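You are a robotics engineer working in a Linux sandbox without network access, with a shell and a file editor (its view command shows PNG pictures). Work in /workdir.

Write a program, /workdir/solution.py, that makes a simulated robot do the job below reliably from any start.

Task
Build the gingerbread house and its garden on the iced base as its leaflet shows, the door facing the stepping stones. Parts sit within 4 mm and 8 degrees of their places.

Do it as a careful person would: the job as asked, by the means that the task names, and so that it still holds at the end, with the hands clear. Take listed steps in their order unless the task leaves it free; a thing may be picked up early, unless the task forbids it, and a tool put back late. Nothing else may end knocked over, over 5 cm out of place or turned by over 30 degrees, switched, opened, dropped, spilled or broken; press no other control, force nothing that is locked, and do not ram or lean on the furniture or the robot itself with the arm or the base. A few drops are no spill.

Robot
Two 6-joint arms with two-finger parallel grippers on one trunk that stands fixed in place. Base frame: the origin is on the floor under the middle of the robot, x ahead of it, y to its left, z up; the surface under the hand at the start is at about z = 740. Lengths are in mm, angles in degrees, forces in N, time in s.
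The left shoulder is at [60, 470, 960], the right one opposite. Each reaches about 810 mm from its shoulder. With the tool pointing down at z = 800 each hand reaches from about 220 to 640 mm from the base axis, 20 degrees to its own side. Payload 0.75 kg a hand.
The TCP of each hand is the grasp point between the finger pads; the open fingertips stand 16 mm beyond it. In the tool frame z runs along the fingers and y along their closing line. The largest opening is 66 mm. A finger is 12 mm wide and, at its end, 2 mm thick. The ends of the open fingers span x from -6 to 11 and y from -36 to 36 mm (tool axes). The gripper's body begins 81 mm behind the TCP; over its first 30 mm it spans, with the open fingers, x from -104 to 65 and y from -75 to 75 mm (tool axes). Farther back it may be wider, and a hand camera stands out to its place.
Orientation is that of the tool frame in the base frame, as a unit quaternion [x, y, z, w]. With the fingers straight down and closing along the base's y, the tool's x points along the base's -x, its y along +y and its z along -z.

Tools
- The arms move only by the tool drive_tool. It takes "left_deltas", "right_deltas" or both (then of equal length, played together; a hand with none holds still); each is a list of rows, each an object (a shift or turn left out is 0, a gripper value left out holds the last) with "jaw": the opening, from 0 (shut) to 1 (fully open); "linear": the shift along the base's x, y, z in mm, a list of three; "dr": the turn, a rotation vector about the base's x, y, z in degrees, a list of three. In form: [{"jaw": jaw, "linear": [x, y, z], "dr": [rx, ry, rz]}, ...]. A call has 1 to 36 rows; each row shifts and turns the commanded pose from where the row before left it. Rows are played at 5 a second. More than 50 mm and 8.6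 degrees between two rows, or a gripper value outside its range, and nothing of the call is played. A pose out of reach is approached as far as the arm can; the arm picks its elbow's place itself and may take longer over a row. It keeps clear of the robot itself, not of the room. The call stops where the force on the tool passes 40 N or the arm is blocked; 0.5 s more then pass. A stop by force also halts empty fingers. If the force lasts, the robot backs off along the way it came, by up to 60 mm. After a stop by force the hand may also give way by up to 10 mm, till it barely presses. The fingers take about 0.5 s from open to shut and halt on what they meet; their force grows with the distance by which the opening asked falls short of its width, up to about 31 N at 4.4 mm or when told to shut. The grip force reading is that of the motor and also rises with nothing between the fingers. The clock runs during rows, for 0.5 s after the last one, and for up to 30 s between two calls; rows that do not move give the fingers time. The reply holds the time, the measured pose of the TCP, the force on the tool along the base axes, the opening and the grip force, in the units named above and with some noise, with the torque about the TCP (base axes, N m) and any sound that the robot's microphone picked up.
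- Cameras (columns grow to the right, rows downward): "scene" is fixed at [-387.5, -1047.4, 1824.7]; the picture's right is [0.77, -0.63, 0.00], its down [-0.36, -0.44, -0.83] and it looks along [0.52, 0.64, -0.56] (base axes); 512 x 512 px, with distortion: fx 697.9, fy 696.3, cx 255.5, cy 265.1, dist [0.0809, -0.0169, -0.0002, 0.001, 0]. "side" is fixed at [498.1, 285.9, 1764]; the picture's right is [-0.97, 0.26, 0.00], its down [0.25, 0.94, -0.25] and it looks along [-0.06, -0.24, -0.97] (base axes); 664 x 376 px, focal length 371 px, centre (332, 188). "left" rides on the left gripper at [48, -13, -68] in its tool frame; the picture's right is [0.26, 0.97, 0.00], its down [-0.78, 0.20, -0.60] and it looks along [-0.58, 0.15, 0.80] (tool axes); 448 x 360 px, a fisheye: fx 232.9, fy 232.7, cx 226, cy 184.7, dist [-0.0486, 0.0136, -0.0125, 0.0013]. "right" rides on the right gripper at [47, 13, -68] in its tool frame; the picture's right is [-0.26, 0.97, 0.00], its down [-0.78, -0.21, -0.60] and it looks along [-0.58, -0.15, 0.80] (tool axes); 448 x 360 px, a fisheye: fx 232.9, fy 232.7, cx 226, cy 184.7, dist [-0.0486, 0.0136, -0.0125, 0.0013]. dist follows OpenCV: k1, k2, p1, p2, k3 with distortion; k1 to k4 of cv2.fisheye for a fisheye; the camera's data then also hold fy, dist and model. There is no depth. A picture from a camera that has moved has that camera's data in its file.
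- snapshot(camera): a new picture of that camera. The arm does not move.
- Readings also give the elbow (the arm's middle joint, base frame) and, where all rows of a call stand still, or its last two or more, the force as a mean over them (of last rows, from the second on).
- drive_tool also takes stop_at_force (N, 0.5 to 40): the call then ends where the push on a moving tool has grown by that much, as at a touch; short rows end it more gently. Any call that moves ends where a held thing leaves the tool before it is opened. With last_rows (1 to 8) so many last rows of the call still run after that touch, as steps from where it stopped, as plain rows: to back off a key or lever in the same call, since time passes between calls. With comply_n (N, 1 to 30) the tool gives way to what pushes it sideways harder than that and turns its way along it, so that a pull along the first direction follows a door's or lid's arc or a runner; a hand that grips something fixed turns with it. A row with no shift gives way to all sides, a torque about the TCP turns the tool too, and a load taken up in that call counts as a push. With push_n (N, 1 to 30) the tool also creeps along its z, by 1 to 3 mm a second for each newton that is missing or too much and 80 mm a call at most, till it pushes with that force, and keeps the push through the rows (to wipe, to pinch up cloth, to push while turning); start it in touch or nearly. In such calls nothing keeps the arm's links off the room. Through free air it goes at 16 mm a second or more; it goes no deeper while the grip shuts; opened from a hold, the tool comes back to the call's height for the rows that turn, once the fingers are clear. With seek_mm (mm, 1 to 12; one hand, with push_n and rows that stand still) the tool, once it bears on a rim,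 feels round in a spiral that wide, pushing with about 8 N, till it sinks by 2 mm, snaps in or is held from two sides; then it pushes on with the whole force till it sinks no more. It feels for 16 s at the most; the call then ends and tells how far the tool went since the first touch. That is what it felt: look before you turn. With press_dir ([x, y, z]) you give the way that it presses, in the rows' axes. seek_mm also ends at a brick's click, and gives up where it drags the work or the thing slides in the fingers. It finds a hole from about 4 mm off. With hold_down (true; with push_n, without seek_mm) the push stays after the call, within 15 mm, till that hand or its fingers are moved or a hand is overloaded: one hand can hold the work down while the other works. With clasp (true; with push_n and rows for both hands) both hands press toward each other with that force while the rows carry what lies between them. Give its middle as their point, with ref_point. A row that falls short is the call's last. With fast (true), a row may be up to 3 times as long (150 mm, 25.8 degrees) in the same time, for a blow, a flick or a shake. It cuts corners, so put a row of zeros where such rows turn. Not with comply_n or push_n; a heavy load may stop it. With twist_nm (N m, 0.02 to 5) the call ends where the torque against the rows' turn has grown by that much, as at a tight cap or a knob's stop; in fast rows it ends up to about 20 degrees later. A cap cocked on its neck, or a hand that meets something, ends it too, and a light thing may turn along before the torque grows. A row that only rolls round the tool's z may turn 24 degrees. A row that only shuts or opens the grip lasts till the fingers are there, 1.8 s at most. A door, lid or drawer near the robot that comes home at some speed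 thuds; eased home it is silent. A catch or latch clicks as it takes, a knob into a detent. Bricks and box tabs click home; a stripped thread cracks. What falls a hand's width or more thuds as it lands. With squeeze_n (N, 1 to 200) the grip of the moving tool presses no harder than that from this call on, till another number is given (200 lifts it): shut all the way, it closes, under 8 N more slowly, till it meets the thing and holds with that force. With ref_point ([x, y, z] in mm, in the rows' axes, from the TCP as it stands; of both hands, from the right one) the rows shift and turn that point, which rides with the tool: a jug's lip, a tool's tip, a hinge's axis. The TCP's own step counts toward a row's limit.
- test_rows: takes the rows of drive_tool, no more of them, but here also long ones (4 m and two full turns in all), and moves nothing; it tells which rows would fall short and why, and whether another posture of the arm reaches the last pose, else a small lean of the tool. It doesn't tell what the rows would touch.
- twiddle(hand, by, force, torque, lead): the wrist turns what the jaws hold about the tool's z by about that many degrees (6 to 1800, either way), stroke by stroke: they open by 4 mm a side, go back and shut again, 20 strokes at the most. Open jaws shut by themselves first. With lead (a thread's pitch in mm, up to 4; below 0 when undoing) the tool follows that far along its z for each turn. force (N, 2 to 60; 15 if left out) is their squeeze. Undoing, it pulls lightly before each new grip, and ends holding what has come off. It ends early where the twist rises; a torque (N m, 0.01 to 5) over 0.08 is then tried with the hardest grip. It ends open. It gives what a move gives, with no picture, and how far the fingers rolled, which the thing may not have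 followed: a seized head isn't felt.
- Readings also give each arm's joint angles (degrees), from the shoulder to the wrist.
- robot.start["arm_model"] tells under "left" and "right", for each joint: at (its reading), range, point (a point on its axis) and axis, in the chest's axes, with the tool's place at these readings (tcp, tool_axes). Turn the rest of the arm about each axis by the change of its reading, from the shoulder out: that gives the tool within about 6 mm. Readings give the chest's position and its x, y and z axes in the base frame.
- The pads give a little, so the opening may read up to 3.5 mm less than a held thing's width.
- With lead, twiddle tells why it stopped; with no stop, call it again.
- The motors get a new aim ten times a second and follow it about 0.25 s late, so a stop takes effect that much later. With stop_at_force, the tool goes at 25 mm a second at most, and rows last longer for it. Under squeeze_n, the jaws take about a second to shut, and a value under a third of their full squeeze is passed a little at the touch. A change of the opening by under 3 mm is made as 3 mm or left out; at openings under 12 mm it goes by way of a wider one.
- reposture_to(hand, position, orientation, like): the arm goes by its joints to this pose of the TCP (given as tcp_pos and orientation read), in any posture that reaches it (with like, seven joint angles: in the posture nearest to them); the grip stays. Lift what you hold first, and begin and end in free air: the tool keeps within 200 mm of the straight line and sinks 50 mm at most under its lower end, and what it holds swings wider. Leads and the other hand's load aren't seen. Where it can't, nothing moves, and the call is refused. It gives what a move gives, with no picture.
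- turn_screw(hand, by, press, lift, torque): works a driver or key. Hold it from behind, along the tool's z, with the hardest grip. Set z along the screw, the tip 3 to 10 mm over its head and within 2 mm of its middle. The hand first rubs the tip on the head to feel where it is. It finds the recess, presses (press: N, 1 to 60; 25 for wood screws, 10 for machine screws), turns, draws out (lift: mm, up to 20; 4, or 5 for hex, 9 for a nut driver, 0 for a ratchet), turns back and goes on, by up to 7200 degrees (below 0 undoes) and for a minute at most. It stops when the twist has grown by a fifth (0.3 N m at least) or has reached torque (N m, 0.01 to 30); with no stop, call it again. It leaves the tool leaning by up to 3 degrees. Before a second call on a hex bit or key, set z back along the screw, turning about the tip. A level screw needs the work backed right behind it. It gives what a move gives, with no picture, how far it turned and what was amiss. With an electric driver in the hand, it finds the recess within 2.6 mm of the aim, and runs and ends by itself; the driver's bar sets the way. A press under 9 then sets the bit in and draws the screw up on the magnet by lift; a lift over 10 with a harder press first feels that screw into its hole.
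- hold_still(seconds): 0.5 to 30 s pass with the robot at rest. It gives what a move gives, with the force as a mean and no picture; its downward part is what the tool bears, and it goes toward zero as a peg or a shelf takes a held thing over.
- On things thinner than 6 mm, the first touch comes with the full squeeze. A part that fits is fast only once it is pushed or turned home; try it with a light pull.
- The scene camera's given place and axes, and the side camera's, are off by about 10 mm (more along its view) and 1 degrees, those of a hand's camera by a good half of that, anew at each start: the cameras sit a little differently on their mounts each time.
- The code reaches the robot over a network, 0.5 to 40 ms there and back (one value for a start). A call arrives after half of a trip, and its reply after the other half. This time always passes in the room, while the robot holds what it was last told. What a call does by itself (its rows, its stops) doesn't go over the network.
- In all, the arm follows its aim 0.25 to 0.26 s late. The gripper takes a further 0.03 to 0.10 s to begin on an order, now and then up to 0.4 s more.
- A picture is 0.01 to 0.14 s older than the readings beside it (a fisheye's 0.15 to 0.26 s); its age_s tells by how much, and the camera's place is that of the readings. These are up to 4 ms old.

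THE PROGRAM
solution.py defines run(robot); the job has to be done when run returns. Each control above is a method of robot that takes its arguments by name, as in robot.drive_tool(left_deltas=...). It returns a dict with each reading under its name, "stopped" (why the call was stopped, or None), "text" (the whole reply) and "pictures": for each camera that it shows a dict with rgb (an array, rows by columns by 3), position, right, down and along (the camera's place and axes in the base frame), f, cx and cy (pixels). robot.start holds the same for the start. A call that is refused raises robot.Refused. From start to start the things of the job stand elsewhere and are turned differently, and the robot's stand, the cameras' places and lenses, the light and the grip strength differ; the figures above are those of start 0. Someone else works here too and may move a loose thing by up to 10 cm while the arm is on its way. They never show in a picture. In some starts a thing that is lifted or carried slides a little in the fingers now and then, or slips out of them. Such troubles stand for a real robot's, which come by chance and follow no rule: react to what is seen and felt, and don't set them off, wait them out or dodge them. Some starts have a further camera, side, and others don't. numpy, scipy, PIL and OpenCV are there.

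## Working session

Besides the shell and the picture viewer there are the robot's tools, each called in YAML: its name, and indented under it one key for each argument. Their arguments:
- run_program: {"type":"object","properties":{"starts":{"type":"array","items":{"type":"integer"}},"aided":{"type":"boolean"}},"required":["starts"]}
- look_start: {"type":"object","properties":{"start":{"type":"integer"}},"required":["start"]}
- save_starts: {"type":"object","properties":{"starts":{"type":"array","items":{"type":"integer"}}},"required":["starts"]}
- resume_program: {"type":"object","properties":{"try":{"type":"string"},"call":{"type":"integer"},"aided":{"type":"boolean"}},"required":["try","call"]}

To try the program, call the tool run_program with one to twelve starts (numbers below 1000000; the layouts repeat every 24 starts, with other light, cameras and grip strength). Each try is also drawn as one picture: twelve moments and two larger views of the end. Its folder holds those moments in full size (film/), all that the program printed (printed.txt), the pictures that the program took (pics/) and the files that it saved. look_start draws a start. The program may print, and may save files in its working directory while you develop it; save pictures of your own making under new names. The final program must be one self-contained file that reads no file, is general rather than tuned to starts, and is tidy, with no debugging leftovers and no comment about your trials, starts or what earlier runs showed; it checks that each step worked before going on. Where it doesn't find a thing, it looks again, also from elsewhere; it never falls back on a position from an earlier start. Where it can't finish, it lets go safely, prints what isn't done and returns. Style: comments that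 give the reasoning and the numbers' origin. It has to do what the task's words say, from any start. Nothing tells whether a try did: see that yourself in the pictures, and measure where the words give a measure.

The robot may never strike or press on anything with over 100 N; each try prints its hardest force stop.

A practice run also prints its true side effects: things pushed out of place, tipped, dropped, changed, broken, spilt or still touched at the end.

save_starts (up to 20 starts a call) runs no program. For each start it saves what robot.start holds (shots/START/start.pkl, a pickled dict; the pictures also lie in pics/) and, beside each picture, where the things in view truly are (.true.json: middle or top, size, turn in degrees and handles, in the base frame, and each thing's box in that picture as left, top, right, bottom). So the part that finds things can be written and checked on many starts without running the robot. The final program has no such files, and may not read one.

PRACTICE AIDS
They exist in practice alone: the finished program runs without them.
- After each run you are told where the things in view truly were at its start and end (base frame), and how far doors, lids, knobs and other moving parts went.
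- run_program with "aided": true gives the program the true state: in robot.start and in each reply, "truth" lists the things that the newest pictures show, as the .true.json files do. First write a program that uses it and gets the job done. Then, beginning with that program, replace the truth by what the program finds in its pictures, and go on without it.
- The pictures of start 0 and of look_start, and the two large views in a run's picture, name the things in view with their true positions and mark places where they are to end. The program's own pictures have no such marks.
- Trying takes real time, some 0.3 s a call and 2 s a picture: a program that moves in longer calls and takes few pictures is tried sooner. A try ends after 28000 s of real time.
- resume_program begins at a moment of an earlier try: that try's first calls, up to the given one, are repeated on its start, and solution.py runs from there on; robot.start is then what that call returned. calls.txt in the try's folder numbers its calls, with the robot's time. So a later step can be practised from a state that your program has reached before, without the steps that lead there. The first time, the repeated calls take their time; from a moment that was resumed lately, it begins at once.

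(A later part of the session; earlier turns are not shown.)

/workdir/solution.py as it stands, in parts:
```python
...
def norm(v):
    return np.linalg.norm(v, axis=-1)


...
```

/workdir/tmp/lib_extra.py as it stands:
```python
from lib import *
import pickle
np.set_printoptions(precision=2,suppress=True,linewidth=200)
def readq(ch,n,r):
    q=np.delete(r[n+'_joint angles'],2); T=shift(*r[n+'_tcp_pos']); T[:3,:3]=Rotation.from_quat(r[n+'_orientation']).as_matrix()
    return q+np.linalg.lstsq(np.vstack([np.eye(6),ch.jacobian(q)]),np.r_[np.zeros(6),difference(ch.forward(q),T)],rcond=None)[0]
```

run_program:
  starts: [201,202,203,204,205,206,207,208,209]
  aided: false

```text
start 201: the program ran to its end; ended at 2283 s after 1629 calls; force stops 0; side effects: none; picture: runs/049_start201/film.png
truly, at the start (base frame, mm): iced base middle [447.0, -7.0, 749.0], turned 178.0 degrees; side wall middle [533.0, 222.0, 775.0], turned -88.0 degrees; footed tree half middle [449.0, 264.0, 779.0], turned -88.0 degrees; pointed tree half middle [452.0, 174.0, 782.0], turned -88.0 degrees; side wall middle [574.0, 223.0, 775.0], turned -88.0 degrees; footed tree half middle [493.0, 175.0, 779.0], turned -88.0 degrees; pointed tree half middle [490.0, 265.0, 782.0], turned -88.0 degrees; door gable middle [656.0, 226.0, 791.0], turned -88.0 degrees; window gable middle [615.0, 224.0, 791.0], turned -88.0 degrees; chocolate fence middle [408.0, 283.0, 764.0], turned -88.0 degrees; chocolate fence middle [410.0, 218.0, 764.0], turned -88.0 degrees; chocolate fence middle [412.0, 152.0, 764.0], turned -88.0 degrees; lollipop middle [309.0, -244.0, 747.0], turned 160.0 degrees; roof panel middle [561.0, -233.0, 755.0], turned 1.0 degrees; lollipop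 middle [383.0, -214.0, 747.0], turned 15.0 degrees; roof panel middle [687.0, -319.0, 755.0], turned 160.0 degrees
truly, at the end (base frame, mm): iced base middle [353.0, -1.0, 749.0], turned 177.0 degrees; side wall middle [345.0, -28.0, 779.0], turned -93.0 degrees; footed tree half middle [265.0, 24.0, 782.0], turned 177.0 degrees; pointed tree half middle [266.0, 25.0, 795.0], turned -93.0 degrees; side wall middle [428.0, -33.0, 779.0], turned -93.0 degrees; footed tree half middle [260.0, -53.0, 782.0], turned -3.0 degrees; pointed tree half middle [261.0, -54.0, 795.0], turned 87.0 degrees; door gable middle [388.0, 8.0, 803.0], turned -3.0 degrees; window gable middle [384.0, -71.0, 803.0], turned -3.0 degrees; chocolate fence middle [265.0, 86.0, 768.0], turned -3.0 degrees; chocolate fence middle [328.0, 82.0, 768.0], turned 176.0 degrees; chocolate fence middle [452.0, 75.0, 768.0], turned -4.0 degrees; lollipop middle [439.0, 48.0, 776.0], turned 42.0 degrees; roof panel middle [349.0, -28.0, 832.0], turned 177.0 degrees; lollipop middle [352.0, 52.0, 776.0], turned 25.0 degrees; roof panel middle [423.0, -32.0, 832.0], turned -3.0 degrees
The house and its garden are built.

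start 202: the program ran to its end; ended at 2302 s after 1623 calls; force stops 0; side effects: none; picture: runs/049_start202/film.png
truly, at the start (base frame, mm): iced base middle [509.0, -70.0, 749.0], turned -90.0 degrees; side wall middle [487.0, 214.0, 775.0], turned -95.0 degrees; footed tree half middle [409.0, 265.0, 779.0], turned -95.0 degrees; pointed tree half middle [402.0, 176.0, 782.0], turned -95.0 degrees; side wall middle [528.0, 210.0, 775.0], turned -95.0 degrees; footed tree half middle [443.0, 172.0, 779.0], turned -95.0 degrees; pointed tree half middle [450.0, 262.0, 782.0], turned -95.0 degrees; door gable middle [610.0, 204.0, 791.0], turned -95.0 degrees; window gable middle [569.0, 207.0, 791.0], turned -95.0 degrees; chocolate fence middle [370.0, 290.0, 764.0], turned -95.0 degrees; chocolate fence middle [365.0, 224.0, 764.0], turned -95.0 degrees; chocolate fence middle [360.0, 158.0, 764.0], turned -95.0 degrees; lollipop middle [277.0, 54.0, 747.0], turned 119.0 degrees; roof panel middle [552.0, -299.0, 755.0], turned 4.0 degrees; lollipop middle [642.0, -230.0, 747.0], turned 161.0 degrees; roof panel middle [758.0, -384.0, 755.0], turned -39.0 degrees
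truly, at the end (base frame, mm): iced base middle [341.0, -27.0, 749.0], turned -96.0 degrees; side wall middle [376.0, 45.0, 779.0], turned -6.0 degrees; footed tree half middle [313.0, -115.0, 782.0], turned -96.0 degrees; pointed tree half middle [314.0, -116.0, 795.0], turned -6.0 degrees; side wall middle [367.0, -38.0, 779.0], turned -6.0 degrees; footed tree half middle [388.0, -123.0, 782.0], turned -96.0 degrees; pointed tree half middle [389.0, -123.0, 795.0], turned 174.0 degrees; door gable middle [331.0, 8.0, 803.0], turned -96.0 degrees; window gable middle [411.0, -1.0, 803.0], turned -96.0 degrees; chocolate fence middle [250.0, -110.0, 768.0], turned 84.0 degrees; chocolate fence middle [257.0, -48.0, 768.0], turned 83.0 degrees; chocolate fence middle [270.0, 76.0, 768.0], turned -96.0 degrees; lollipop middle [299.0, 63.0, 776.0], turned 22.0 degrees; roof panel middle [366.0, -33.0, 832.0], turned -96.0 degrees; lollipop middle [288.0, -21.0, 776.0], turned 23.0 degrees; roof panel middle [376.0, 40.0, 832.0], turned 84.0 degrees
Looking again: the door gable was missed.
The house and its garden are built.

start 203: the program ran to its end; ended at 2570 s after 1704 calls; force stops 0; side effects: none; picture: runs/049_start203/film.png
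truly, at the start (base frame, mm): iced base middle [556.0, -12.0, 749.0], turned 2.0 degrees; side wall middle [444.0, 262.0, 775.0], turned -101.0 degrees; footed tree half middle [372.0, 322.0, 779.0], turned -101.0 degrees; pointed tree half middle [355.0, 234.0, 782.0], turned -101.0 degrees; side wall middle [484.0, 254.0, 775.0], turned -101.0 degrees; footed tree half middle [395.0, 226.0, 779.0], turned -101.0 degrees; pointed tree half middle [413.0, 314.0, 782.0], turned -101.0 degrees; door gable middle [564.0, 238.0, 791.0], turned -101.0 degrees; window gable middle [524.0, 246.0, 791.0], turned -101.0 degrees; chocolate fence middle [336.0, 351.0, 764.0], turned -101.0 degrees; chocolate fence middle [323.0, 286.0, 764.0], turned -101.0 degrees; chocolate fence middle [310.0, 222.0, 764.0], turned -101.0 degrees; lollipop middle [336.0, -30.0, 747.0], turned 89.0 degrees; roof panel middle [322.0, -149.0, 755.0], turned 148.0 degrees; lollipop middle [551.0, -179.0, 747.0], turned 108.0 degrees; roof panel middle [743.0, -273.0, 755.0], turned -14.0 degrees
truly, at the end (base frame, mm): iced base middle [374.0, -27.0, 749.0], turned -17.0 degrees; side wall middle [308.0, 21.0, 779.0], turned -107.0 degrees; footed tree half middle [455.0, -71.0, 782.0], turned 163.0 degrees; pointed tree half middle [456.0, -70.0, 795.0], turned -107.0 degrees; side wall middle [388.0, -3.0, 779.0], turned -107.0 degrees; footed tree half middle [477.0, 0.0, 782.0], turned 163.0 degrees; pointed tree half middle [478.0, 0.0, 795.0], turned 73.0 degrees; door gable middle [336.0, -29.0, 803.0], turned -17.0 degrees; window gable middle [360.0, 47.0, 803.0], turned 163.0 degrees; chocolate fence middle [438.0, -132.0, 768.0], turned 163.0 degrees; chocolate fence middle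 [378.0, -113.0, 768.0], turned 163.0 degrees; chocolate fence middle [259.0, -77.0, 768.0], turned 163.0 degrees; lollipop middle [361.0, -80.0, 776.0], turned -130.0 degrees; roof panel middle [384.0, 0.0, 832.0], turned -18.0 degrees; lollipop middle [275.0, -51.0, 776.0], turned 163.0 degrees; roof panel middle [313.0, 22.0, 832.0], turned 162.0 degrees
Looking again: the roof is no longer where it was.
Looking again: the base is no longer where it was.
The house and its garden are built.

start 204: the program ran to its end; ended at 2574 s after 1825 calls; force stops 0; side effects: none; picture: runs/049_start204/film.png
truly, at the start (base frame, mm): iced base middle [566.0, 28.0, 749.0], turned -84.0 degrees; side wall middle [584.0, 294.0, 775.0], turned -89.0 degrees; footed tree half middle [501.0, 338.0, 779.0], turned -89.0 degrees; pointed tree half middle [503.0, 248.0, 782.0], turned -89.0 degrees; side wall middle [625.0, 295.0, 775.0], turned -89.0 degrees; footed tree half middle [543.0, 248.0, 779.0], turned -89.0 degrees; pointed tree half middle [542.0, 338.0, 782.0], turned -89.0 degrees; door gable middle [707.0, 296.0, 791.0], turned -89.0 degrees; window gable middle [666.0, 296.0, 791.0], turned -89.0 degrees; chocolate fence middle [459.0, 358.0, 764.0], turned -89.0 degrees; chocolate fence middle [461.0, 292.0, 764.0], turned -89.0 degrees; chocolate fence middle [462.0, 226.0, 764.0], turned -89.0 degrees; lollipop middle [259.0, -157.0, 747.0], turned 78.0 degrees; roof panel middle [596.0, -199.0, 755.0], turned 3.0 degrees; lollipop middle [391.0, 135.0, 747.0], turned -65.0 degrees; roof panel middle [706.0, -201.0, 755.0], turned -5.0 degrees
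truly, at the end (base frame, mm): iced base middle [364.0, -5.0, 749.0], turned -65.0 degrees; side wall middle [357.0, 76.0, 779.0], turned 25.0 degrees; footed tree half middle [454.0, -62.0, 782.0], turned 117.0 degrees; pointed tree half middle [387.0, -93.0, 795.0], turned -155.0 degrees; side wall middle [393.0, 0.0, 779.0], turned -155.0 degrees; footed tree half middle [387.0, -94.0, 782.0], turned -65.0 degrees; pointed tree half middle [455.0, -62.0, 795.0], turned 25.0 degrees; door gable middle [339.0, 20.0, 803.0], turned -65.0 degrees; window gable middle [412.0, 54.0, 803.0], turned -65.0 degrees; chocolate fence middle [304.0, -68.0, 768.0], turned 115.0 degrees; chocolate fence middle [331.0, -123.0, 768.0], turned 115.0 degrees; chocolate fence middle [251.0, 45.0, 768.0], turned 115.0 degrees; lollipop middle [283.0, 50.0, 776.0], turned 138.0 degrees; roof panel middle [392.0, 4.0, 832.0], turned -65.0 degrees; lollipop middle [316.0, -28.0, 776.0], turned 154.0 degrees; roof panel middle [361.0, 71.0, 832.0], turned 115.0 degrees
Looking again: the right hand has lost its load.
The house and its garden are built.

start 205: the program ran to its end; ended at 2614 s after 1746 calls; force stops 0; side effects: none; picture: runs/049_start205/film.png
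truly, at the start (base frame, mm): iced base middle [527.0, -49.0, 749.0], turned -179.0 degrees; side wall middle [532.0, 215.0, 775.0], turned -103.0 degrees; footed tree half middle [462.0, 277.0, 779.0], turned -103.0 degrees; pointed tree half middle [442.0, 189.0, 782.0], turned -103.0 degrees; side wall middle [572.0, 206.0, 775.0], turned -103.0 degrees; footed tree half middle [482.0, 180.0, 779.0], turned -103.0 degrees; pointed tree half middle [502.0, 268.0, 782.0], turned -103.0 degrees; door gable middle [652.0, 187.0, 791.0], turned -103.0 degrees; window gable middle [612.0, 196.0, 791.0], turned -103.0 degrees; chocolate fence middle [427.0, 306.0, 764.0], turned -103.0 degrees; chocolate fence middle [412.0, 242.0, 764.0], turned -103.0 degrees; chocolate fence middle [397.0, 177.0, 764.0], turned -103.0 degrees; lollipop middle [307.0, -306.0, 747.0], turned 15.0 degrees; roof panel middle [545.0, -286.0, 755.0], turned -16.0 degrees; lollipop middle [348.0, -72.0, 747.0], turned -28.0 degrees; roof panel middle [661.0, -316.0, 755.0], turned 4.0 degrees
truly, at the end (base frame, mm): iced base middle [344.0, -44.0, 749.0], turned -179.0 degrees; side wall middle [339.0, -72.0, 779.0], turned 91.0 degrees; footed tree half middle [254.0, -28.0, 782.0], turned -179.0 degrees; pointed tree half middle [255.0, -29.0, 795.0], turned 91.0 degrees; side wall middle [423.0, -70.0, 779.0], turned -89.0 degrees; footed tree half middle [256.0, -102.0, 782.0], turned -179.0 degrees; pointed tree half middle [256.0, -104.0, 795.0], turned 90.0 degrees; door gable middle [379.0, -31.0, 803.0], turned 1.0 degrees; window gable middle [381.0, -111.0, 803.0], turned -179.0 degrees; chocolate fence middle [252.0, 35.0, 768.0], turned -179.0 degrees; chocolate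 fence middle [314.0, 36.0, 768.0], turned -179.0 degrees; chocolate fence middle [438.0, 39.0, 768.0], turned 1.0 degrees; lollipop middle [427.0, 9.0, 776.0], turned -29.0 degrees; roof panel middle [343.0, -70.0, 832.0], turned -179.0 degrees; lollipop middle [341.0, 8.0, 776.0], turned 17.0 degrees; roof panel middle [417.0, -71.0, 832.0], turned 1.0 degrees
Looking again: the cap is no longer where it was.
The house and its garden are built.

start 206: the program ran to its end; ended at 2854 s after 1893 calls; force stops 0; side effects: none; picture: runs/049_start206/film.png
truly, at the start (base frame, mm): iced base middle [538.0, 37.0, 749.0], turned -93.0 degrees; side wall middle [492.0, 326.0, 775.0], turned -77.0 degrees; footed tree half middle [402.0, 351.0, 779.0], turned -77.0 degrees; pointed tree half middle [423.0, 263.0, 782.0], turned -77.0 degrees; side wall middle [532.0, 335.0, 775.0], turned -77.0 degrees; footed tree half middle [463.0, 272.0, 779.0], turned -77.0 degrees; pointed tree half middle [442.0, 360.0, 782.0], turned -77.0 degrees; door gable middle [612.0, 354.0, 791.0], turned -77.0 degrees; window gable middle [572.0, 345.0, 791.0], turned -77.0 degrees; chocolate fence middle [358.0, 361.0, 764.0], turned -77.0 degrees; chocolate fence middle [373.0, 297.0, 764.0], turned -77.0 degrees; chocolate fence middle [388.0, 233.0, 764.0], turned -77.0 degrees; lollipop middle [369.0, -248.0, 747.0], turned 159.0 degrees; roof panel middle [251.0, -91.0, 755.0], turned -173.0 degrees; lollipop middle [545.0, -181.0, 747.0], turned 95.0 degrees; roof panel middle [683.0, -274.0, 755.0], turned -152.0 degrees
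truly, at the end (base frame, mm): iced base middle [387.0, 34.0, 749.0], turned -93.0 degrees; side wall middle [418.0, 110.0, 779.0], turned 177.0 degrees; footed tree half middle [438.0, -58.0, 782.0], turned 87.0 degrees; pointed tree half middle [362.0, -56.0, 795.0], turned -3.0 degrees; side wall middle [413.0, 27.0, 779.0], turned -3.0 degrees; footed tree half middle [363.0, -55.0, 782.0], turned 87.0 degrees; pointed tree half middle [436.0, -59.0, 795.0], turned 176.0 degrees; door gable middle [376.0, 71.0, 803.0], turned -93.0 degrees; window gable middle [456.0, 66.0, 803.0], turned -93.0 degrees; chocolate fence middle [301.0, -54.0, 768.0], turned 87.0 degrees; chocolate fence middle [304.0, 8.0, 768.0], turned -93.0 degrees; chocolate fence middle [311.0, 133.0, 768.0], turned 87.0 degrees; lollipop middle [339.0, 121.0, 776.0], turned 141.0 degrees; roof panel middle [415.0, 31.0, 832.0], turned -93.0 degrees; lollipop middle [335.0, 37.0, 776.0], turned 118.0 degrees; roof panel middle [416.0, 106.0, 832.0], turned 87.0 degrees
The roof is not at its place.
Looking again: the stem is no longer where it was.
Looking again: no place to look from.
The candy stick is not at its place.
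The roof is not at its place.
The roof is not at its place.
The house and its garden are built.

start 207: the program ran to its end; ended at 2063 s after 1438 calls; force stops 0; side effects: none; picture: runs/049_start207/film.png
truly, at the start (base frame, mm): iced base middle [531.0, -86.0, 749.0], turned 175.0 degrees; side wall middle [478.0, 223.0, 775.0], turned -84.0 degrees; footed tree half middle [392.0, 259.0, 779.0], turned -84.0 degrees; pointed tree half middle [401.0, 170.0, 782.0], turned -84.0 degrees; side wall middle [519.0, 227.0, 775.0], turned -84.0 degrees; footed tree half middle [442.0, 174.0, 779.0], turned -84.0 degrees; pointed tree half middle [433.0, 264.0, 782.0], turned -84.0 degrees; door gable middle [600.0, 236.0, 791.0], turned -84.0 degrees; window gable middle [560.0, 232.0, 791.0], turned -84.0 degrees; chocolate fence middle [349.0, 276.0, 764.0], turned -84.0 degrees; chocolate fence middle [356.0, 210.0, 764.0], turned -84.0 degrees; chocolate fence middle [363.0, 145.0, 764.0], turned -84.0 degrees; lollipop middle [292.0, -256.0, 747.0], turned 82.0 degrees; roof panel middle [589.0, -319.0, 755.0], turned 106.0 degrees; lollipop middle [215.0, -337.0, 747.0], turned 152.0 degrees; roof panel middle [758.0, -368.0, 755.0], turned 167.0 degrees
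truly, at the end (base frame, mm): iced base middle [357.0, -11.0, 749.0], turned 175.0 degrees; side wall middle [348.0, -39.0, 779.0], turned -96.0 degrees; footed tree half middle [262.0, -61.0, 782.0], turned 175.0 degrees; pointed tree half middle [270.0, 15.0, 795.0], turned -95.0 degrees; side wall middle [432.0, -46.0, 779.0], turned -95.0 degrees; footed tree half middle [269.0, 14.0, 782.0], turned 174.0 degrees; pointed tree half middle [263.0, -61.0, 795.0], turned 84.0 degrees; door gable middle [393.0, -3.0, 803.0], turned -5.0 degrees; window gable middle [385.0, -83.0, 803.0], turned -5.0 degrees; chocolate fence middle [273.0, 78.0, 768.0], turned 176.0 degrees; chocolate fence middle [335.0, 72.0, 768.0], turned 175.0 degrees; chocolate fence middle [460.0, 60.0, 768.0], turned 174.0 degrees; lollipop middle [445.0, 33.0, 776.0], turned 27.0 degrees; roof panel middle [352.0, -38.0, 832.0], turned 175.0 degrees; lollipop middle [362.0, 40.0, 776.0], turned 55.0 degrees; roof panel middle [426.0, -46.0, 832.0], turned -5.0 degrees
The house and its garden are built.

start 208: the program ran to its end; ended at 2817 s after 1889 calls; force stops 0; side effects: none; picture: runs/049_start208/film.png
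truly, at the start (base frame, mm): iced base middle [632.0, -109.0, 749.0], turned -96.0 degrees; side wall middle [566.0, 185.0, 775.0], turned -86.0 degrees; footed tree half middle [482.0, 224.0, 779.0], turned -86.0 degrees; pointed tree half middle [487.0, 135.0, 782.0], turned -86.0 degrees; side wall middle [607.0, 187.0, 775.0], turned -86.0 degrees; footed tree half middle [528.0, 137.0, 779.0], turned -86.0 degrees; pointed tree half middle [523.0, 227.0, 782.0], turned -86.0 degrees; door gable middle [689.0, 192.0, 791.0], turned -86.0 degrees; window gable middle [648.0, 190.0, 791.0], turned -86.0 degrees; chocolate fence middle [439.0, 243.0, 764.0], turned -86.0 degrees; chocolate fence middle [444.0, 177.0, 764.0], turned -86.0 degrees; chocolate fence middle [448.0, 111.0, 764.0], turned -86.0 degrees; lollipop middle [308.0, -168.0, 747.0], turned -97.0 degrees; roof panel middle [610.0, -433.0, 755.0], turned 89.0 degrees; lollipop middle [425.0, -163.0, 747.0], turned 28.0 degrees; roof panel middle [770.0, -415.0, 755.0], turned 165.0 degrees
truly, at the end (base frame, mm): iced base middle [354.0, -84.0, 749.0], turned -98.0 degrees; side wall middle [391.0, -12.0, 779.0], turned -8.0 degrees; footed tree half middle [325.0, -171.0, 782.0], turned 82.0 degrees; pointed tree half middle [326.0, -170.0, 795.0], turned -7.0 degrees; side wall middle [380.0, -95.0, 779.0], turned -8.0 degrees; footed tree half middle [399.0, -181.0, 782.0], turned -98.0 degrees; pointed tree half middle [400.0, -181.0, 795.0], turned 173.0 degrees; door gable middle [346.0, -48.0, 803.0], turned -97.0 degrees; window gable middle [426.0, -59.0, 803.0], turned -98.0 degrees; chocolate fence middle [262.0, -165.0, 768.0], turned 82.0 degrees; chocolate fence middle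 [286.0, 20.0, 768.0], turned 83.0 degrees; chocolate fence middle [270.0, -103.0, 768.0], turned -97.0 degrees; lollipop middle [314.0, 9.0, 776.0], turned 173.0 degrees; roof panel middle [380.0, -90.0, 832.0], turned -98.0 degrees; lollipop middle [304.0, -79.0, 776.0], turned -170.0 degrees; roof panel middle [392.0, -17.0, 832.0], turned 82.0 degrees
Looking again: the stem is no longer where it was.
Looking again: the right hand has lost its load.
The house and its garden are built.

start 209: the program ran to its end; ended at 2055 s after 1429 calls; force stops 0; side effects: none; picture: runs/049_start209/film.png
truly, at the start (base frame, mm): iced base middle [537.0, 42.0, 749.0], turned -89.0 degrees; side wall middle [507.0, 317.0, 775.0], turned -88.0 degrees; footed tree half middle [423.0, 358.0, 779.0], turned -88.0 degrees; pointed tree half middle [427.0, 268.0, 782.0], turned -88.0 degrees; side wall middle [548.0, 318.0, 775.0], turned -88.0 degrees; footed tree half middle [468.0, 270.0, 779.0], turned -88.0 degrees; pointed tree half middle [464.0, 360.0, 782.0], turned -88.0 degrees; door gable middle [630.0, 322.0, 791.0], turned -88.0 degrees; window gable middle [589.0, 320.0, 791.0], turned -88.0 degrees; chocolate fence middle [382.0, 377.0, 764.0], turned -88.0 degrees; chocolate fence middle [384.0, 311.0, 764.0], turned -88.0 degrees; chocolate fence middle [387.0, 245.0, 764.0], turned -88.0 degrees; lollipop middle [345.0, -9.0, 747.0], turned 55.0 degrees; roof panel middle [549.0, -207.0, 755.0], turned 18.0 degrees; lollipop middle [674.0, -70.0, 747.0], turned 19.0 degrees; roof panel middle [658.0, -200.0, 755.0], turned 0.0 degrees
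truly, at the end (base frame, mm): iced base middle [375.0, 58.0, 749.0], turned -90.0 degrees; side wall middle [403.0, 134.0, 779.0], turned 0.0 degrees; footed tree half middle [433.0, -32.0, 782.0], turned 89.0 degrees; pointed tree half middle [357.0, -33.0, 795.0], turned 0.0 degrees; side wall middle [403.0, 50.0, 779.0], turned 0.0 degrees; footed tree half middle [358.0, -32.0, 782.0], turned -90.0 degrees; pointed tree half middle [434.0, -33.0, 795.0], turned 179.0 degrees; door gable middle [363.0, 91.0, 803.0], turned -90.0 degrees; window gable middle [444.0, 91.0, 803.0], turned -90.0 degrees; chocolate fence middle [294.0, -34.0, 768.0], turned 90.0 degrees; chocolate fence middle [294.0, 27.0, 768.0], turned -90.0 degrees; chocolate fence middle [294.0, 152.0, 768.0], turned -90.0 degrees; lollipop middle [324.0, 145.0, 776.0], turned 101.0 degrees; roof panel middle [404.0, 54.0, 832.0], turned -90.0 degrees; lollipop middle [322.0, 58.0, 776.0], turned 104.0 degrees; roof panel middle [404.0, 128.0, 832.0], turned 90.0 degrees
Looking again: the base is no longer where it was.
Looking again: the base is no longer where it was.
The house and its garden are built.
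```

```bash
cd /workdir; cat tmp/ends.py; ls tmp/*.py | tr '\n' ' '; ls runs/049_start201 runs/049_start201/film; sed -n '/^PARTS/,/^$/p' solution.py
```

```text
"ends.py RUN starts... : the last hand pictures of each try"
import cv2,glob,sys,numpy as np,os
rows=[]
for s in sys.argv[3:]:
    fs=sorted([f for f in glob.glob('/workdir/runs/%s_start%s/pics/*.png'%(sys.argv[1],s)) if f.endswith(('left.png','right.png'))],key=lambda f:int(os.path.basename(f).split('_')[0]))
    idx=[int(k) for k in sys.argv[2].split(',')]
    ims=[]
    for k in idx:
        im=cv2.imread(fs[k]); cv2.putText(im,s+' '+os.path.basename(fs[k])[:-4],(5,15),0,.5,(0,255,255),1); ims.append(im)
    rows.append(np.hstack(ims))
cv2.imwrite('/workdir/tmp/a.png',np.vstack(rows))
tmp/an6.py tmp/an6b.py tmp/an6c.py tmp/an6d.py tmp/an8.py tmp/an9.py tmp/ba.py tmp/ba2.py tmp/ba3.py tmp/c1.py tmp/c2.py tmp/c3.py tmp/cal0.py tmp/cam.py tmp/cap.py tmp/cap2.py tmp/chk.py tmp/chk2.py tmp/d1.py tmp/d10.py tmp/d11.py tmp/d2.py tmp/d3.py tmp/d4.py tmp/d5.py tmp/d6.py tmp/d7.py tmp/d8.py tmp/d9.py tmp/data.py tmp/dbg.py tmp/e1.py tmp/e10.py tmp/e11.py tmp/e12.py tmp/e13.py tmp/e14.py tmp/e15.py tmp/e16.py tmp/e17.py tmp/e2.py tmp/e20.py tmp/e3.py tmp/e4.py tmp/e40.py tmp/e5.py tmp/e6.py tmp/e7.py tmp/e8.py tmp/e9.py tmp/e9b.py tmp/e_glare.py tmp/e_glare2.py tmp/ed.py tmp/ends.py tmp/est.py tmp/ev.py tmp/ex.py tmp/expo.py tmp/f1.py tmp/f2.py tmp/f3.py tmp/f4.py tmp/f5.py tmp/fake.py tmp/fake2.py tmp/fc.py tmp/fc2.py tmp/fc3.py tmp/fe.py tmp/fr.py tmp/g1.py tmp/g2.py tmp/g3.py tmp/g4.py tmp/g5.py tmp/g6.py tmp/g7.py tmp/gp.py tmp/h1.py tmp/hs.py tmp/kfit.py tmp/kfit2.py tmp/kin.py tmp/lg.py tmp/lg2.py tmp/lg3.py tmp/lg4.py tmp/lg5.py tmp/lib.py tmp/lib_extra.py tmp/lib_old.py tmp/lst.py tmp/m1.py tmp/m2.py tmp/m3.py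 tmp/m4.py tmp/m5.py tmp/m6.py tmp/m7.py tmp/map.py tmp/mv.py tmp/mv2.py tmp/mv3.py tmp/mv4.py tmp/mv5.py tmp/mv6.py tmp/ov.py tmp/p.py tmp/p1.py tmp/p2.py tmp/p3.py tmp/p4.py tmp/p5.py tmp/p6.py tmp/p7.py tmp/p8.py tmp/pg.py tmp/pl1.py tmp/pl2.py tmp/pl3.py tmp/pl4.py tmp/plot.py tmp/probe.py tmp/q1.py tmp/q2.py tmp/q3.py tmp/q4.py tmp/q40.py tmp/q41.py tmp/q5.py tmp/r1.py tmp/r10.py tmp/r11.py tmp/r12.py tmp/r13.py tmp/r14.py tmp/r15.py tmp/r16.py tmp/r17.py tmp/r18.py tmp/r19.py tmp/r2.py tmp/r20.py tmp/r21.py tmp/r22.py tmp/r23.py tmp/r3.py tmp/r4.py tmp/r5.py tmp/r6.py tmp/r7.py tmp/r8.py tmp/r9.py tmp/rect.py tmp/rk.py tmp/rk2.py tmp/s1.py tmp/s2.py tmp/s3.py tmp/show.py tmp/sk.py tmp/sk2.py tmp/sk3.py tmp/sk4.py tmp/sk5.py tmp/sp.py tmp/st.py tmp/st1.py tmp/st2.py tmp/st3.py tmp/st4.py tmp/sv.py tmp/t.py tmp/t1.py tmp/t2.py tmp/t3.py tmp/t4.py tmp/t5.py tmp/th.py tmp/tip.py tmp/tr.py tmp/ts.py tmp/tt.py tmp/tune.py tmp/vt1.py tmp/wh.py tmp/world.py tmp/zm.py runs/049_start201:
calls.txt
film
film.png
pics
printed.txt
solution.py

runs/049_start201/film:
00_0s.png
01_60s.png
02_114s.png
03_215s.png
04_342s.png
05_524s.png
06_799s.png
07_989s.png
08_1220s.png
09_1507s.png
10_1873s.png
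11_2283s.png
PARTS = sum(LEAFLET, [])
# No finger fits into the groove between the roofs, so the candy stick's seat is where it is let go.
FALL = {'candy stick': 5.8}   # from there to where it comes to rest
```

```bash
cd /workdir; python3 tmp/ends.py 049 -4,-3,-2,-1 201 202 203; cp tmp/a.png tmp/a1.png; python3 tmp/ends.py 049 -4,-3,-2,-1 204 205 206; cp tmp/a.png tmp/a2.png; python3 tmp/ends.py 049 -4,-3,-2,-1 207 208 209; cp tmp/a.png tmp/a3.png
```

```text
(no output)
```

View /workdir/tmp/a1.png

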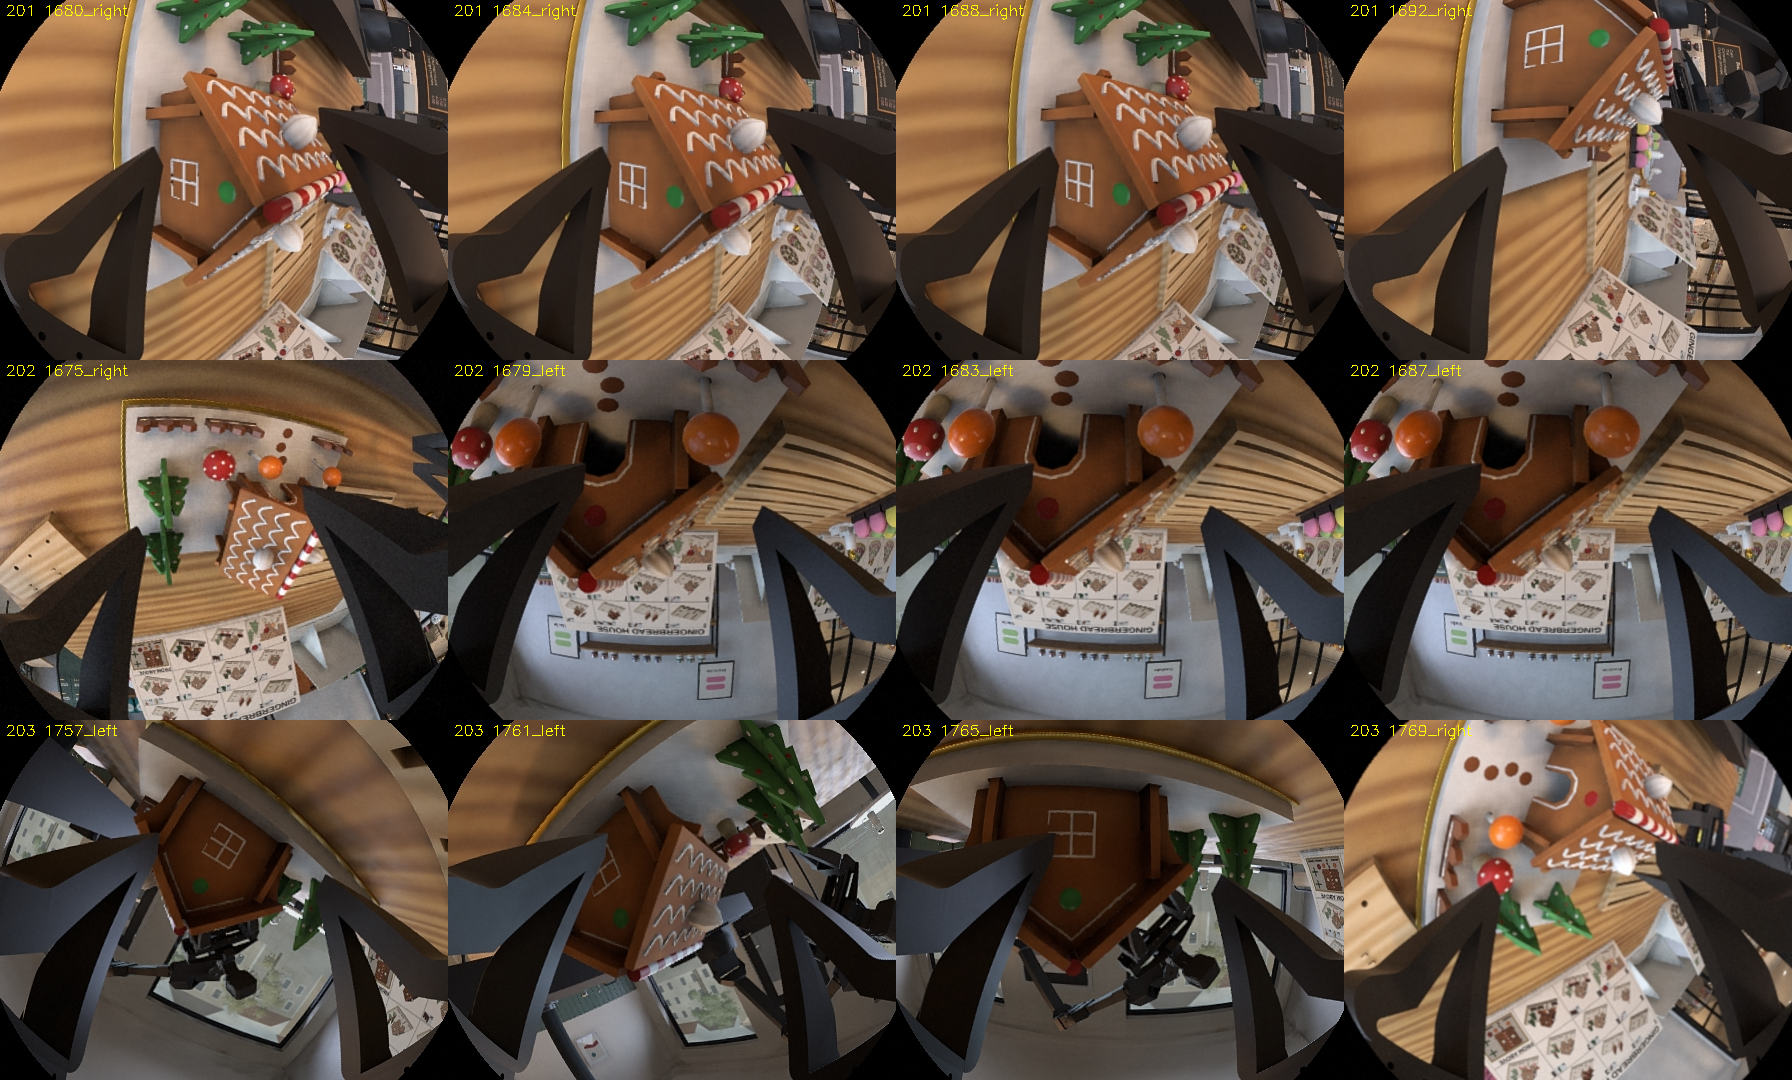

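View /workdir/tmp/a2.png

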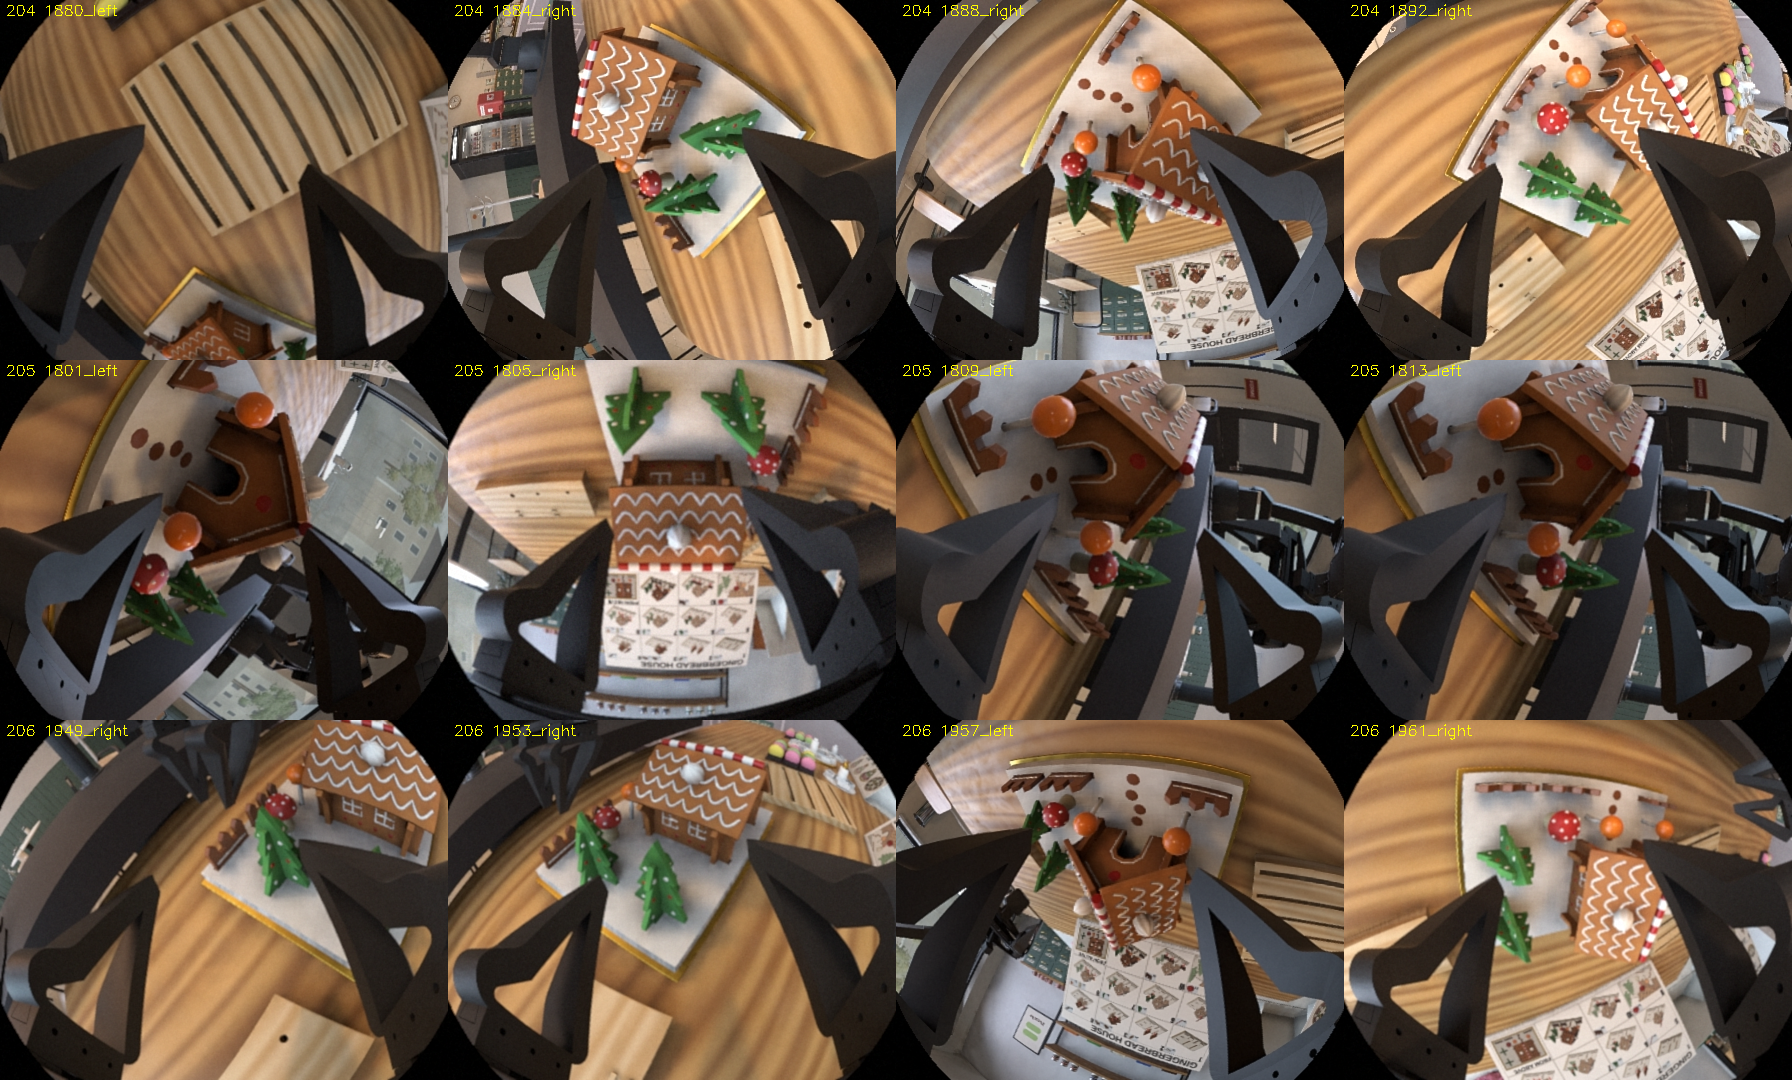

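View /workdir/tmp/a3.png

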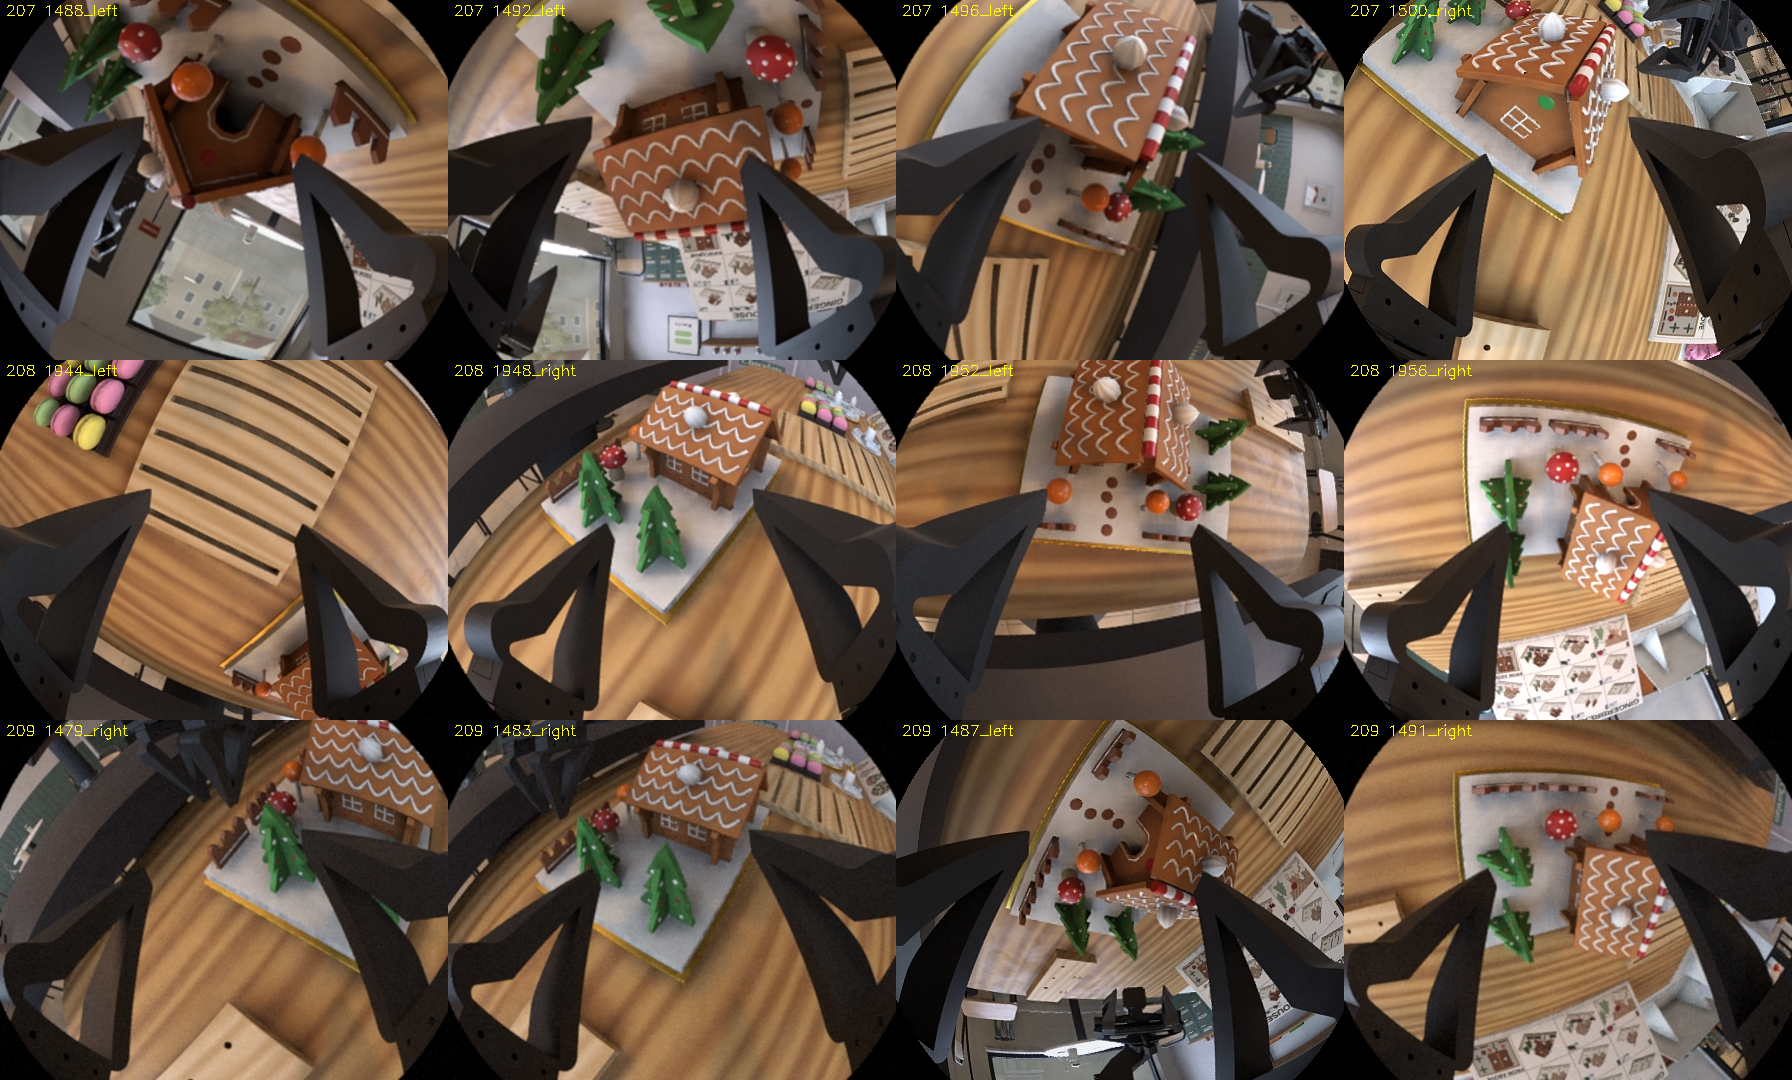

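```bash
cd /workdir; sed -n '/^LEAFLET/,/^PARTS/p' solution.py; cat tmp/chk2.py | head -50
```

```text
LEAFLET = [
    [('wall', flat(x, 28, 90, SUNK)) for x in (-77, 7)],
    [('window gable', flat(-35, 68, 0, BASE_TOP)), ('door gable', flat(-35, -12, 0, BASE_TOP))],
    [('roof', flat(-35, 28, yaw, 0) @ ROOF_SEAT) for yaw in (0, 180)],
    [('candy stick', shift(-35, 28, BASE_TOP + 100) @ turn(0, 90))],
    [('footed tree', flat(90, y, 0, SUNK)) for y in (57, -18)],
    [('pointed tree', flat(90, y, 90, BASE_TOP)) for y in (57, -18)],
    [('stem', shift(43, -47, PLANTED))]
    + [('lollipop', shift(x, -52, PLANTED + BALL)) for x in (-85, 2)],
    [('cap', shift(43, -47, PLANTED + 36))],
    [('fence', flat(x, -81, 0, SUNK)) for x in (-95, 30, 92)],
]
PARTS = sum(LEAFLET, [])
from lib_extra import *
for f in ('005_start0','005_start9','007_start0'):
  log=pickle.load(open(f'../runs/{f}/log.pkl','rb'))
  for n in('left','right'):
    ch=Chain(n); Ms=[]
    for l in log:
        if l['hand']!=n: continue
        p=l['pic']; C=shift(*p['position']); C[:3,:3]=np.array([p['right'],p['down'],p['along']]).T
        Ms.append(inverse(ch.forward(readq(ch,n,l['read'])))@C)
    D=np.array([difference(Ms[0],M) for M in Ms]); print(f,n,len(D),np.mean(Ms,0)[:3,3],D.std(0),np.mean(Ms,0)[:3,2].round(4).tolist())
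    br=[np.percentile(l['pic']['rgb'][40:130,100:350].reshape(-1,3),97,axis=0) for l in log if l['hand']==n]; print(np.array(br)[:12].astype(int).tolist())
```

```bash
cd /workdir/tmp; cat > meas.py <<'E'
"true end places (from the run's reply) against the leaflet's, in the iced base's frame"
import numpy as np,sys
from scipy.optimize import minimize
K='base wall foot point wall foot point door window fence fence fence lolli roof lolli roof'.split()
W={'wall':[(-77,28,779,90),(7,28,779,90)],'foot':[(90,57,782,0),(90,-18,782,0)],'point':[(90,57,795,90),(90,-18,795,90)],'door':[(-35,-12,803,0)],'window':[(-35,68,803,0)],
'fence':[(x,-81,768,0) for x in(-95,30,92)],'lolli':[(-85,-52,776,None),(2,-52,776,None)],'roof':[(-72.3,28,832,0),(2.3,28,832,0)]}
for line in open(sys.argv[1]):
    n,d=line.split(':'); R=np.array([[float(x) for x in p.split()] for p in d.split(';')])
    def errs(a):
        c,s=np.cos(np.radians(a)),np.sin(np.radians(a)); out=[]
        for k,r in zip(K[1:],R[1:]):
            x,y=r[:2]-R[0,:2]; p=np.array([c*x+s*y,-s*x+c*y,r[2]]); w=min(W[k],key=lambda w:np.linalg.norm(p-w[:3]))
            out.append((np.linalg.norm(p-w[:3]),0 if w[3] is None else abs((r[3]-a-w[3]+90)%180-90),k,w))
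        return out
    e=min((errs(R[0,3]+t) for t in np.arange(-.5,.51,.1)),key=lambda e:sum(x[0]**2 for x in e))   # the turn is rounded to 1 degree
    print(n,'places filled',len({(x[2],x[3]) for x in e}),'worst %.1f mm (%s)'%(max(e)[0],max(e)[2]),'worst turn %.0f deg'%max(x[1] for x in e))
E
cat > m049.txt <<'E'
201:353 -1 749 177;345 -28 779 -93;265 24 782 177;266 25 795 -93;428 -33 779 -93;260 -53 782 -3;261 -54 795 87;388 8 803 -3;384 -71 803 -3;265 86 768 -3;328 82 768 176;452 75 768 -4;439 48 776 42;349 -28 832 177;352 52 776 25;423 -32 832 -3
202:341 -27 749 -96;376 45 779 -6;313 -115 782 -96;314 -116 795 -6;367 -38 779 -6;388 -123 782 -96;389 -123 795 174;331 8 803 -96;411 -1 803 -96;250 -110 768 84;257 -48 768 83;270 76 768 -96;299 63 776 22;366 -33 832 -96;288 -21 776 23;376 40 832 84
203:374 -27 749 -17;308 21 779 -107;455 -71 782 163;456 -70 795 -107;388 -3 779 -107;477 0 782 163;478 0 795 73;336 -29 803 -17;360 47 803 163;438 -132 768 163;378 -113 768 163;259 -77 768 163;361 -80 776 -130;384 0 832 -18;275 -51 776 163;313 22 832 162
204:364 -5 749 -65;357 76 779 25;454 -62 782 117;387 -93 795 -155;393 0 779 -155;387 -94 782 -65;455 -62 795 25;339 20 803 -65;412 54 803 -65;304 -68 768 115;331 -123 768 115;251 45 768 115;283 50 776 138;392 4 832 -65;316 -28 776 154;361 71 832 115
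205:344 -44 749 -179;339 -72 779 91;254 -28 782 -179;255 -29 795 91;423 -70 779 -89;256 -102 782 -179;256 -104 795 90;379 -31 803 1;381 -111 803 -179;252 35 768 -179;314 36 768 -179;438 39 768 1;427 9 776 -29;343 -70 832 -179;341 8 776 17;417 -71 832 1
206:387 34 749 -93;418 110 779 177;438 -58 782 87;362 -56 795 -3;413 27 779 -3;363 -55 782 87;436 -59 795 176;376 71 803 -93;456 66 803 -93;301 -54 768 87;304 8 768 -93;311 133 768 87;339 121 776 141;415 31 832 -93;335 37 776 118;416 106 832 87
207:357 -11 749 175;348 -39 779 -96;262 -61 782 175;270 15 795 -95;432 -46 779 -95;269 14 782 174;263 -61 795 84;393 -3 803 -5;385 -83 803 -5;273 78 768 176;335 72 768 175;460 60 768 174;445 33 776 27;352 -38 832 175;362 40 776 55;426 -46 832 -5
208:354 -84 749 -98;391 -12 779 -8;325 -171 782 82;326 -170 795 -7;380 -95 779 -8;399 -181 782 -98;400 -181 795 173;346 -48 803 -97;426 -59 803 -98;262 -165 768 82;286 20 768 83;270 -103 768 -97;314 9 776 173;380 -90 832 -98;304 -79 776 -170;392 -17 832 82
209:375 58 749 -90;403 134 779 0;433 -32 782 89;357 -33 795 0;403 50 779 0;358 -32 782 -90;434 -33 795 179;363 91 803 -90;444 91 803 -90;294 -34 768 90;294 27 768 -90;294 152 768 -90;324 145 776 101;404 54 832 -90;322 58 776 104;404 128 832 90
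E
python3 meas.py m049.txt; md5sum ../solution.py ../runs/049_start201/solution.py
```

```text
201 places filled 15 worst 3.5 mm (point) worst turn 1 deg
202 places filled 15 worst 2.7 mm (roof) worst turn 1 deg
203 places filled 15 worst 2.8 mm (lolli) worst turn 1 deg
204 places filled 15 worst 2.8 mm (roof) worst turn 2 deg
205 places filled 15 worst 2.2 mm (roof) worst turn 1 deg
206 places filled 15 worst 3.2 mm (roof) worst turn 1 deg
207 places filled 15 worst 2.5 mm (lolli) worst turn 1 deg
208 places filled 15 worst 2.0 mm (lolli) worst turn 0 deg
209 places filled 15 worst 2.4 mm (roof) worst turn 1 deg
ca64e088751db35cef5018403c1d59a7  ../solution.py
ca64e088751db35cef5018403c1d59a7  ../runs/049_start201/solution.py
```

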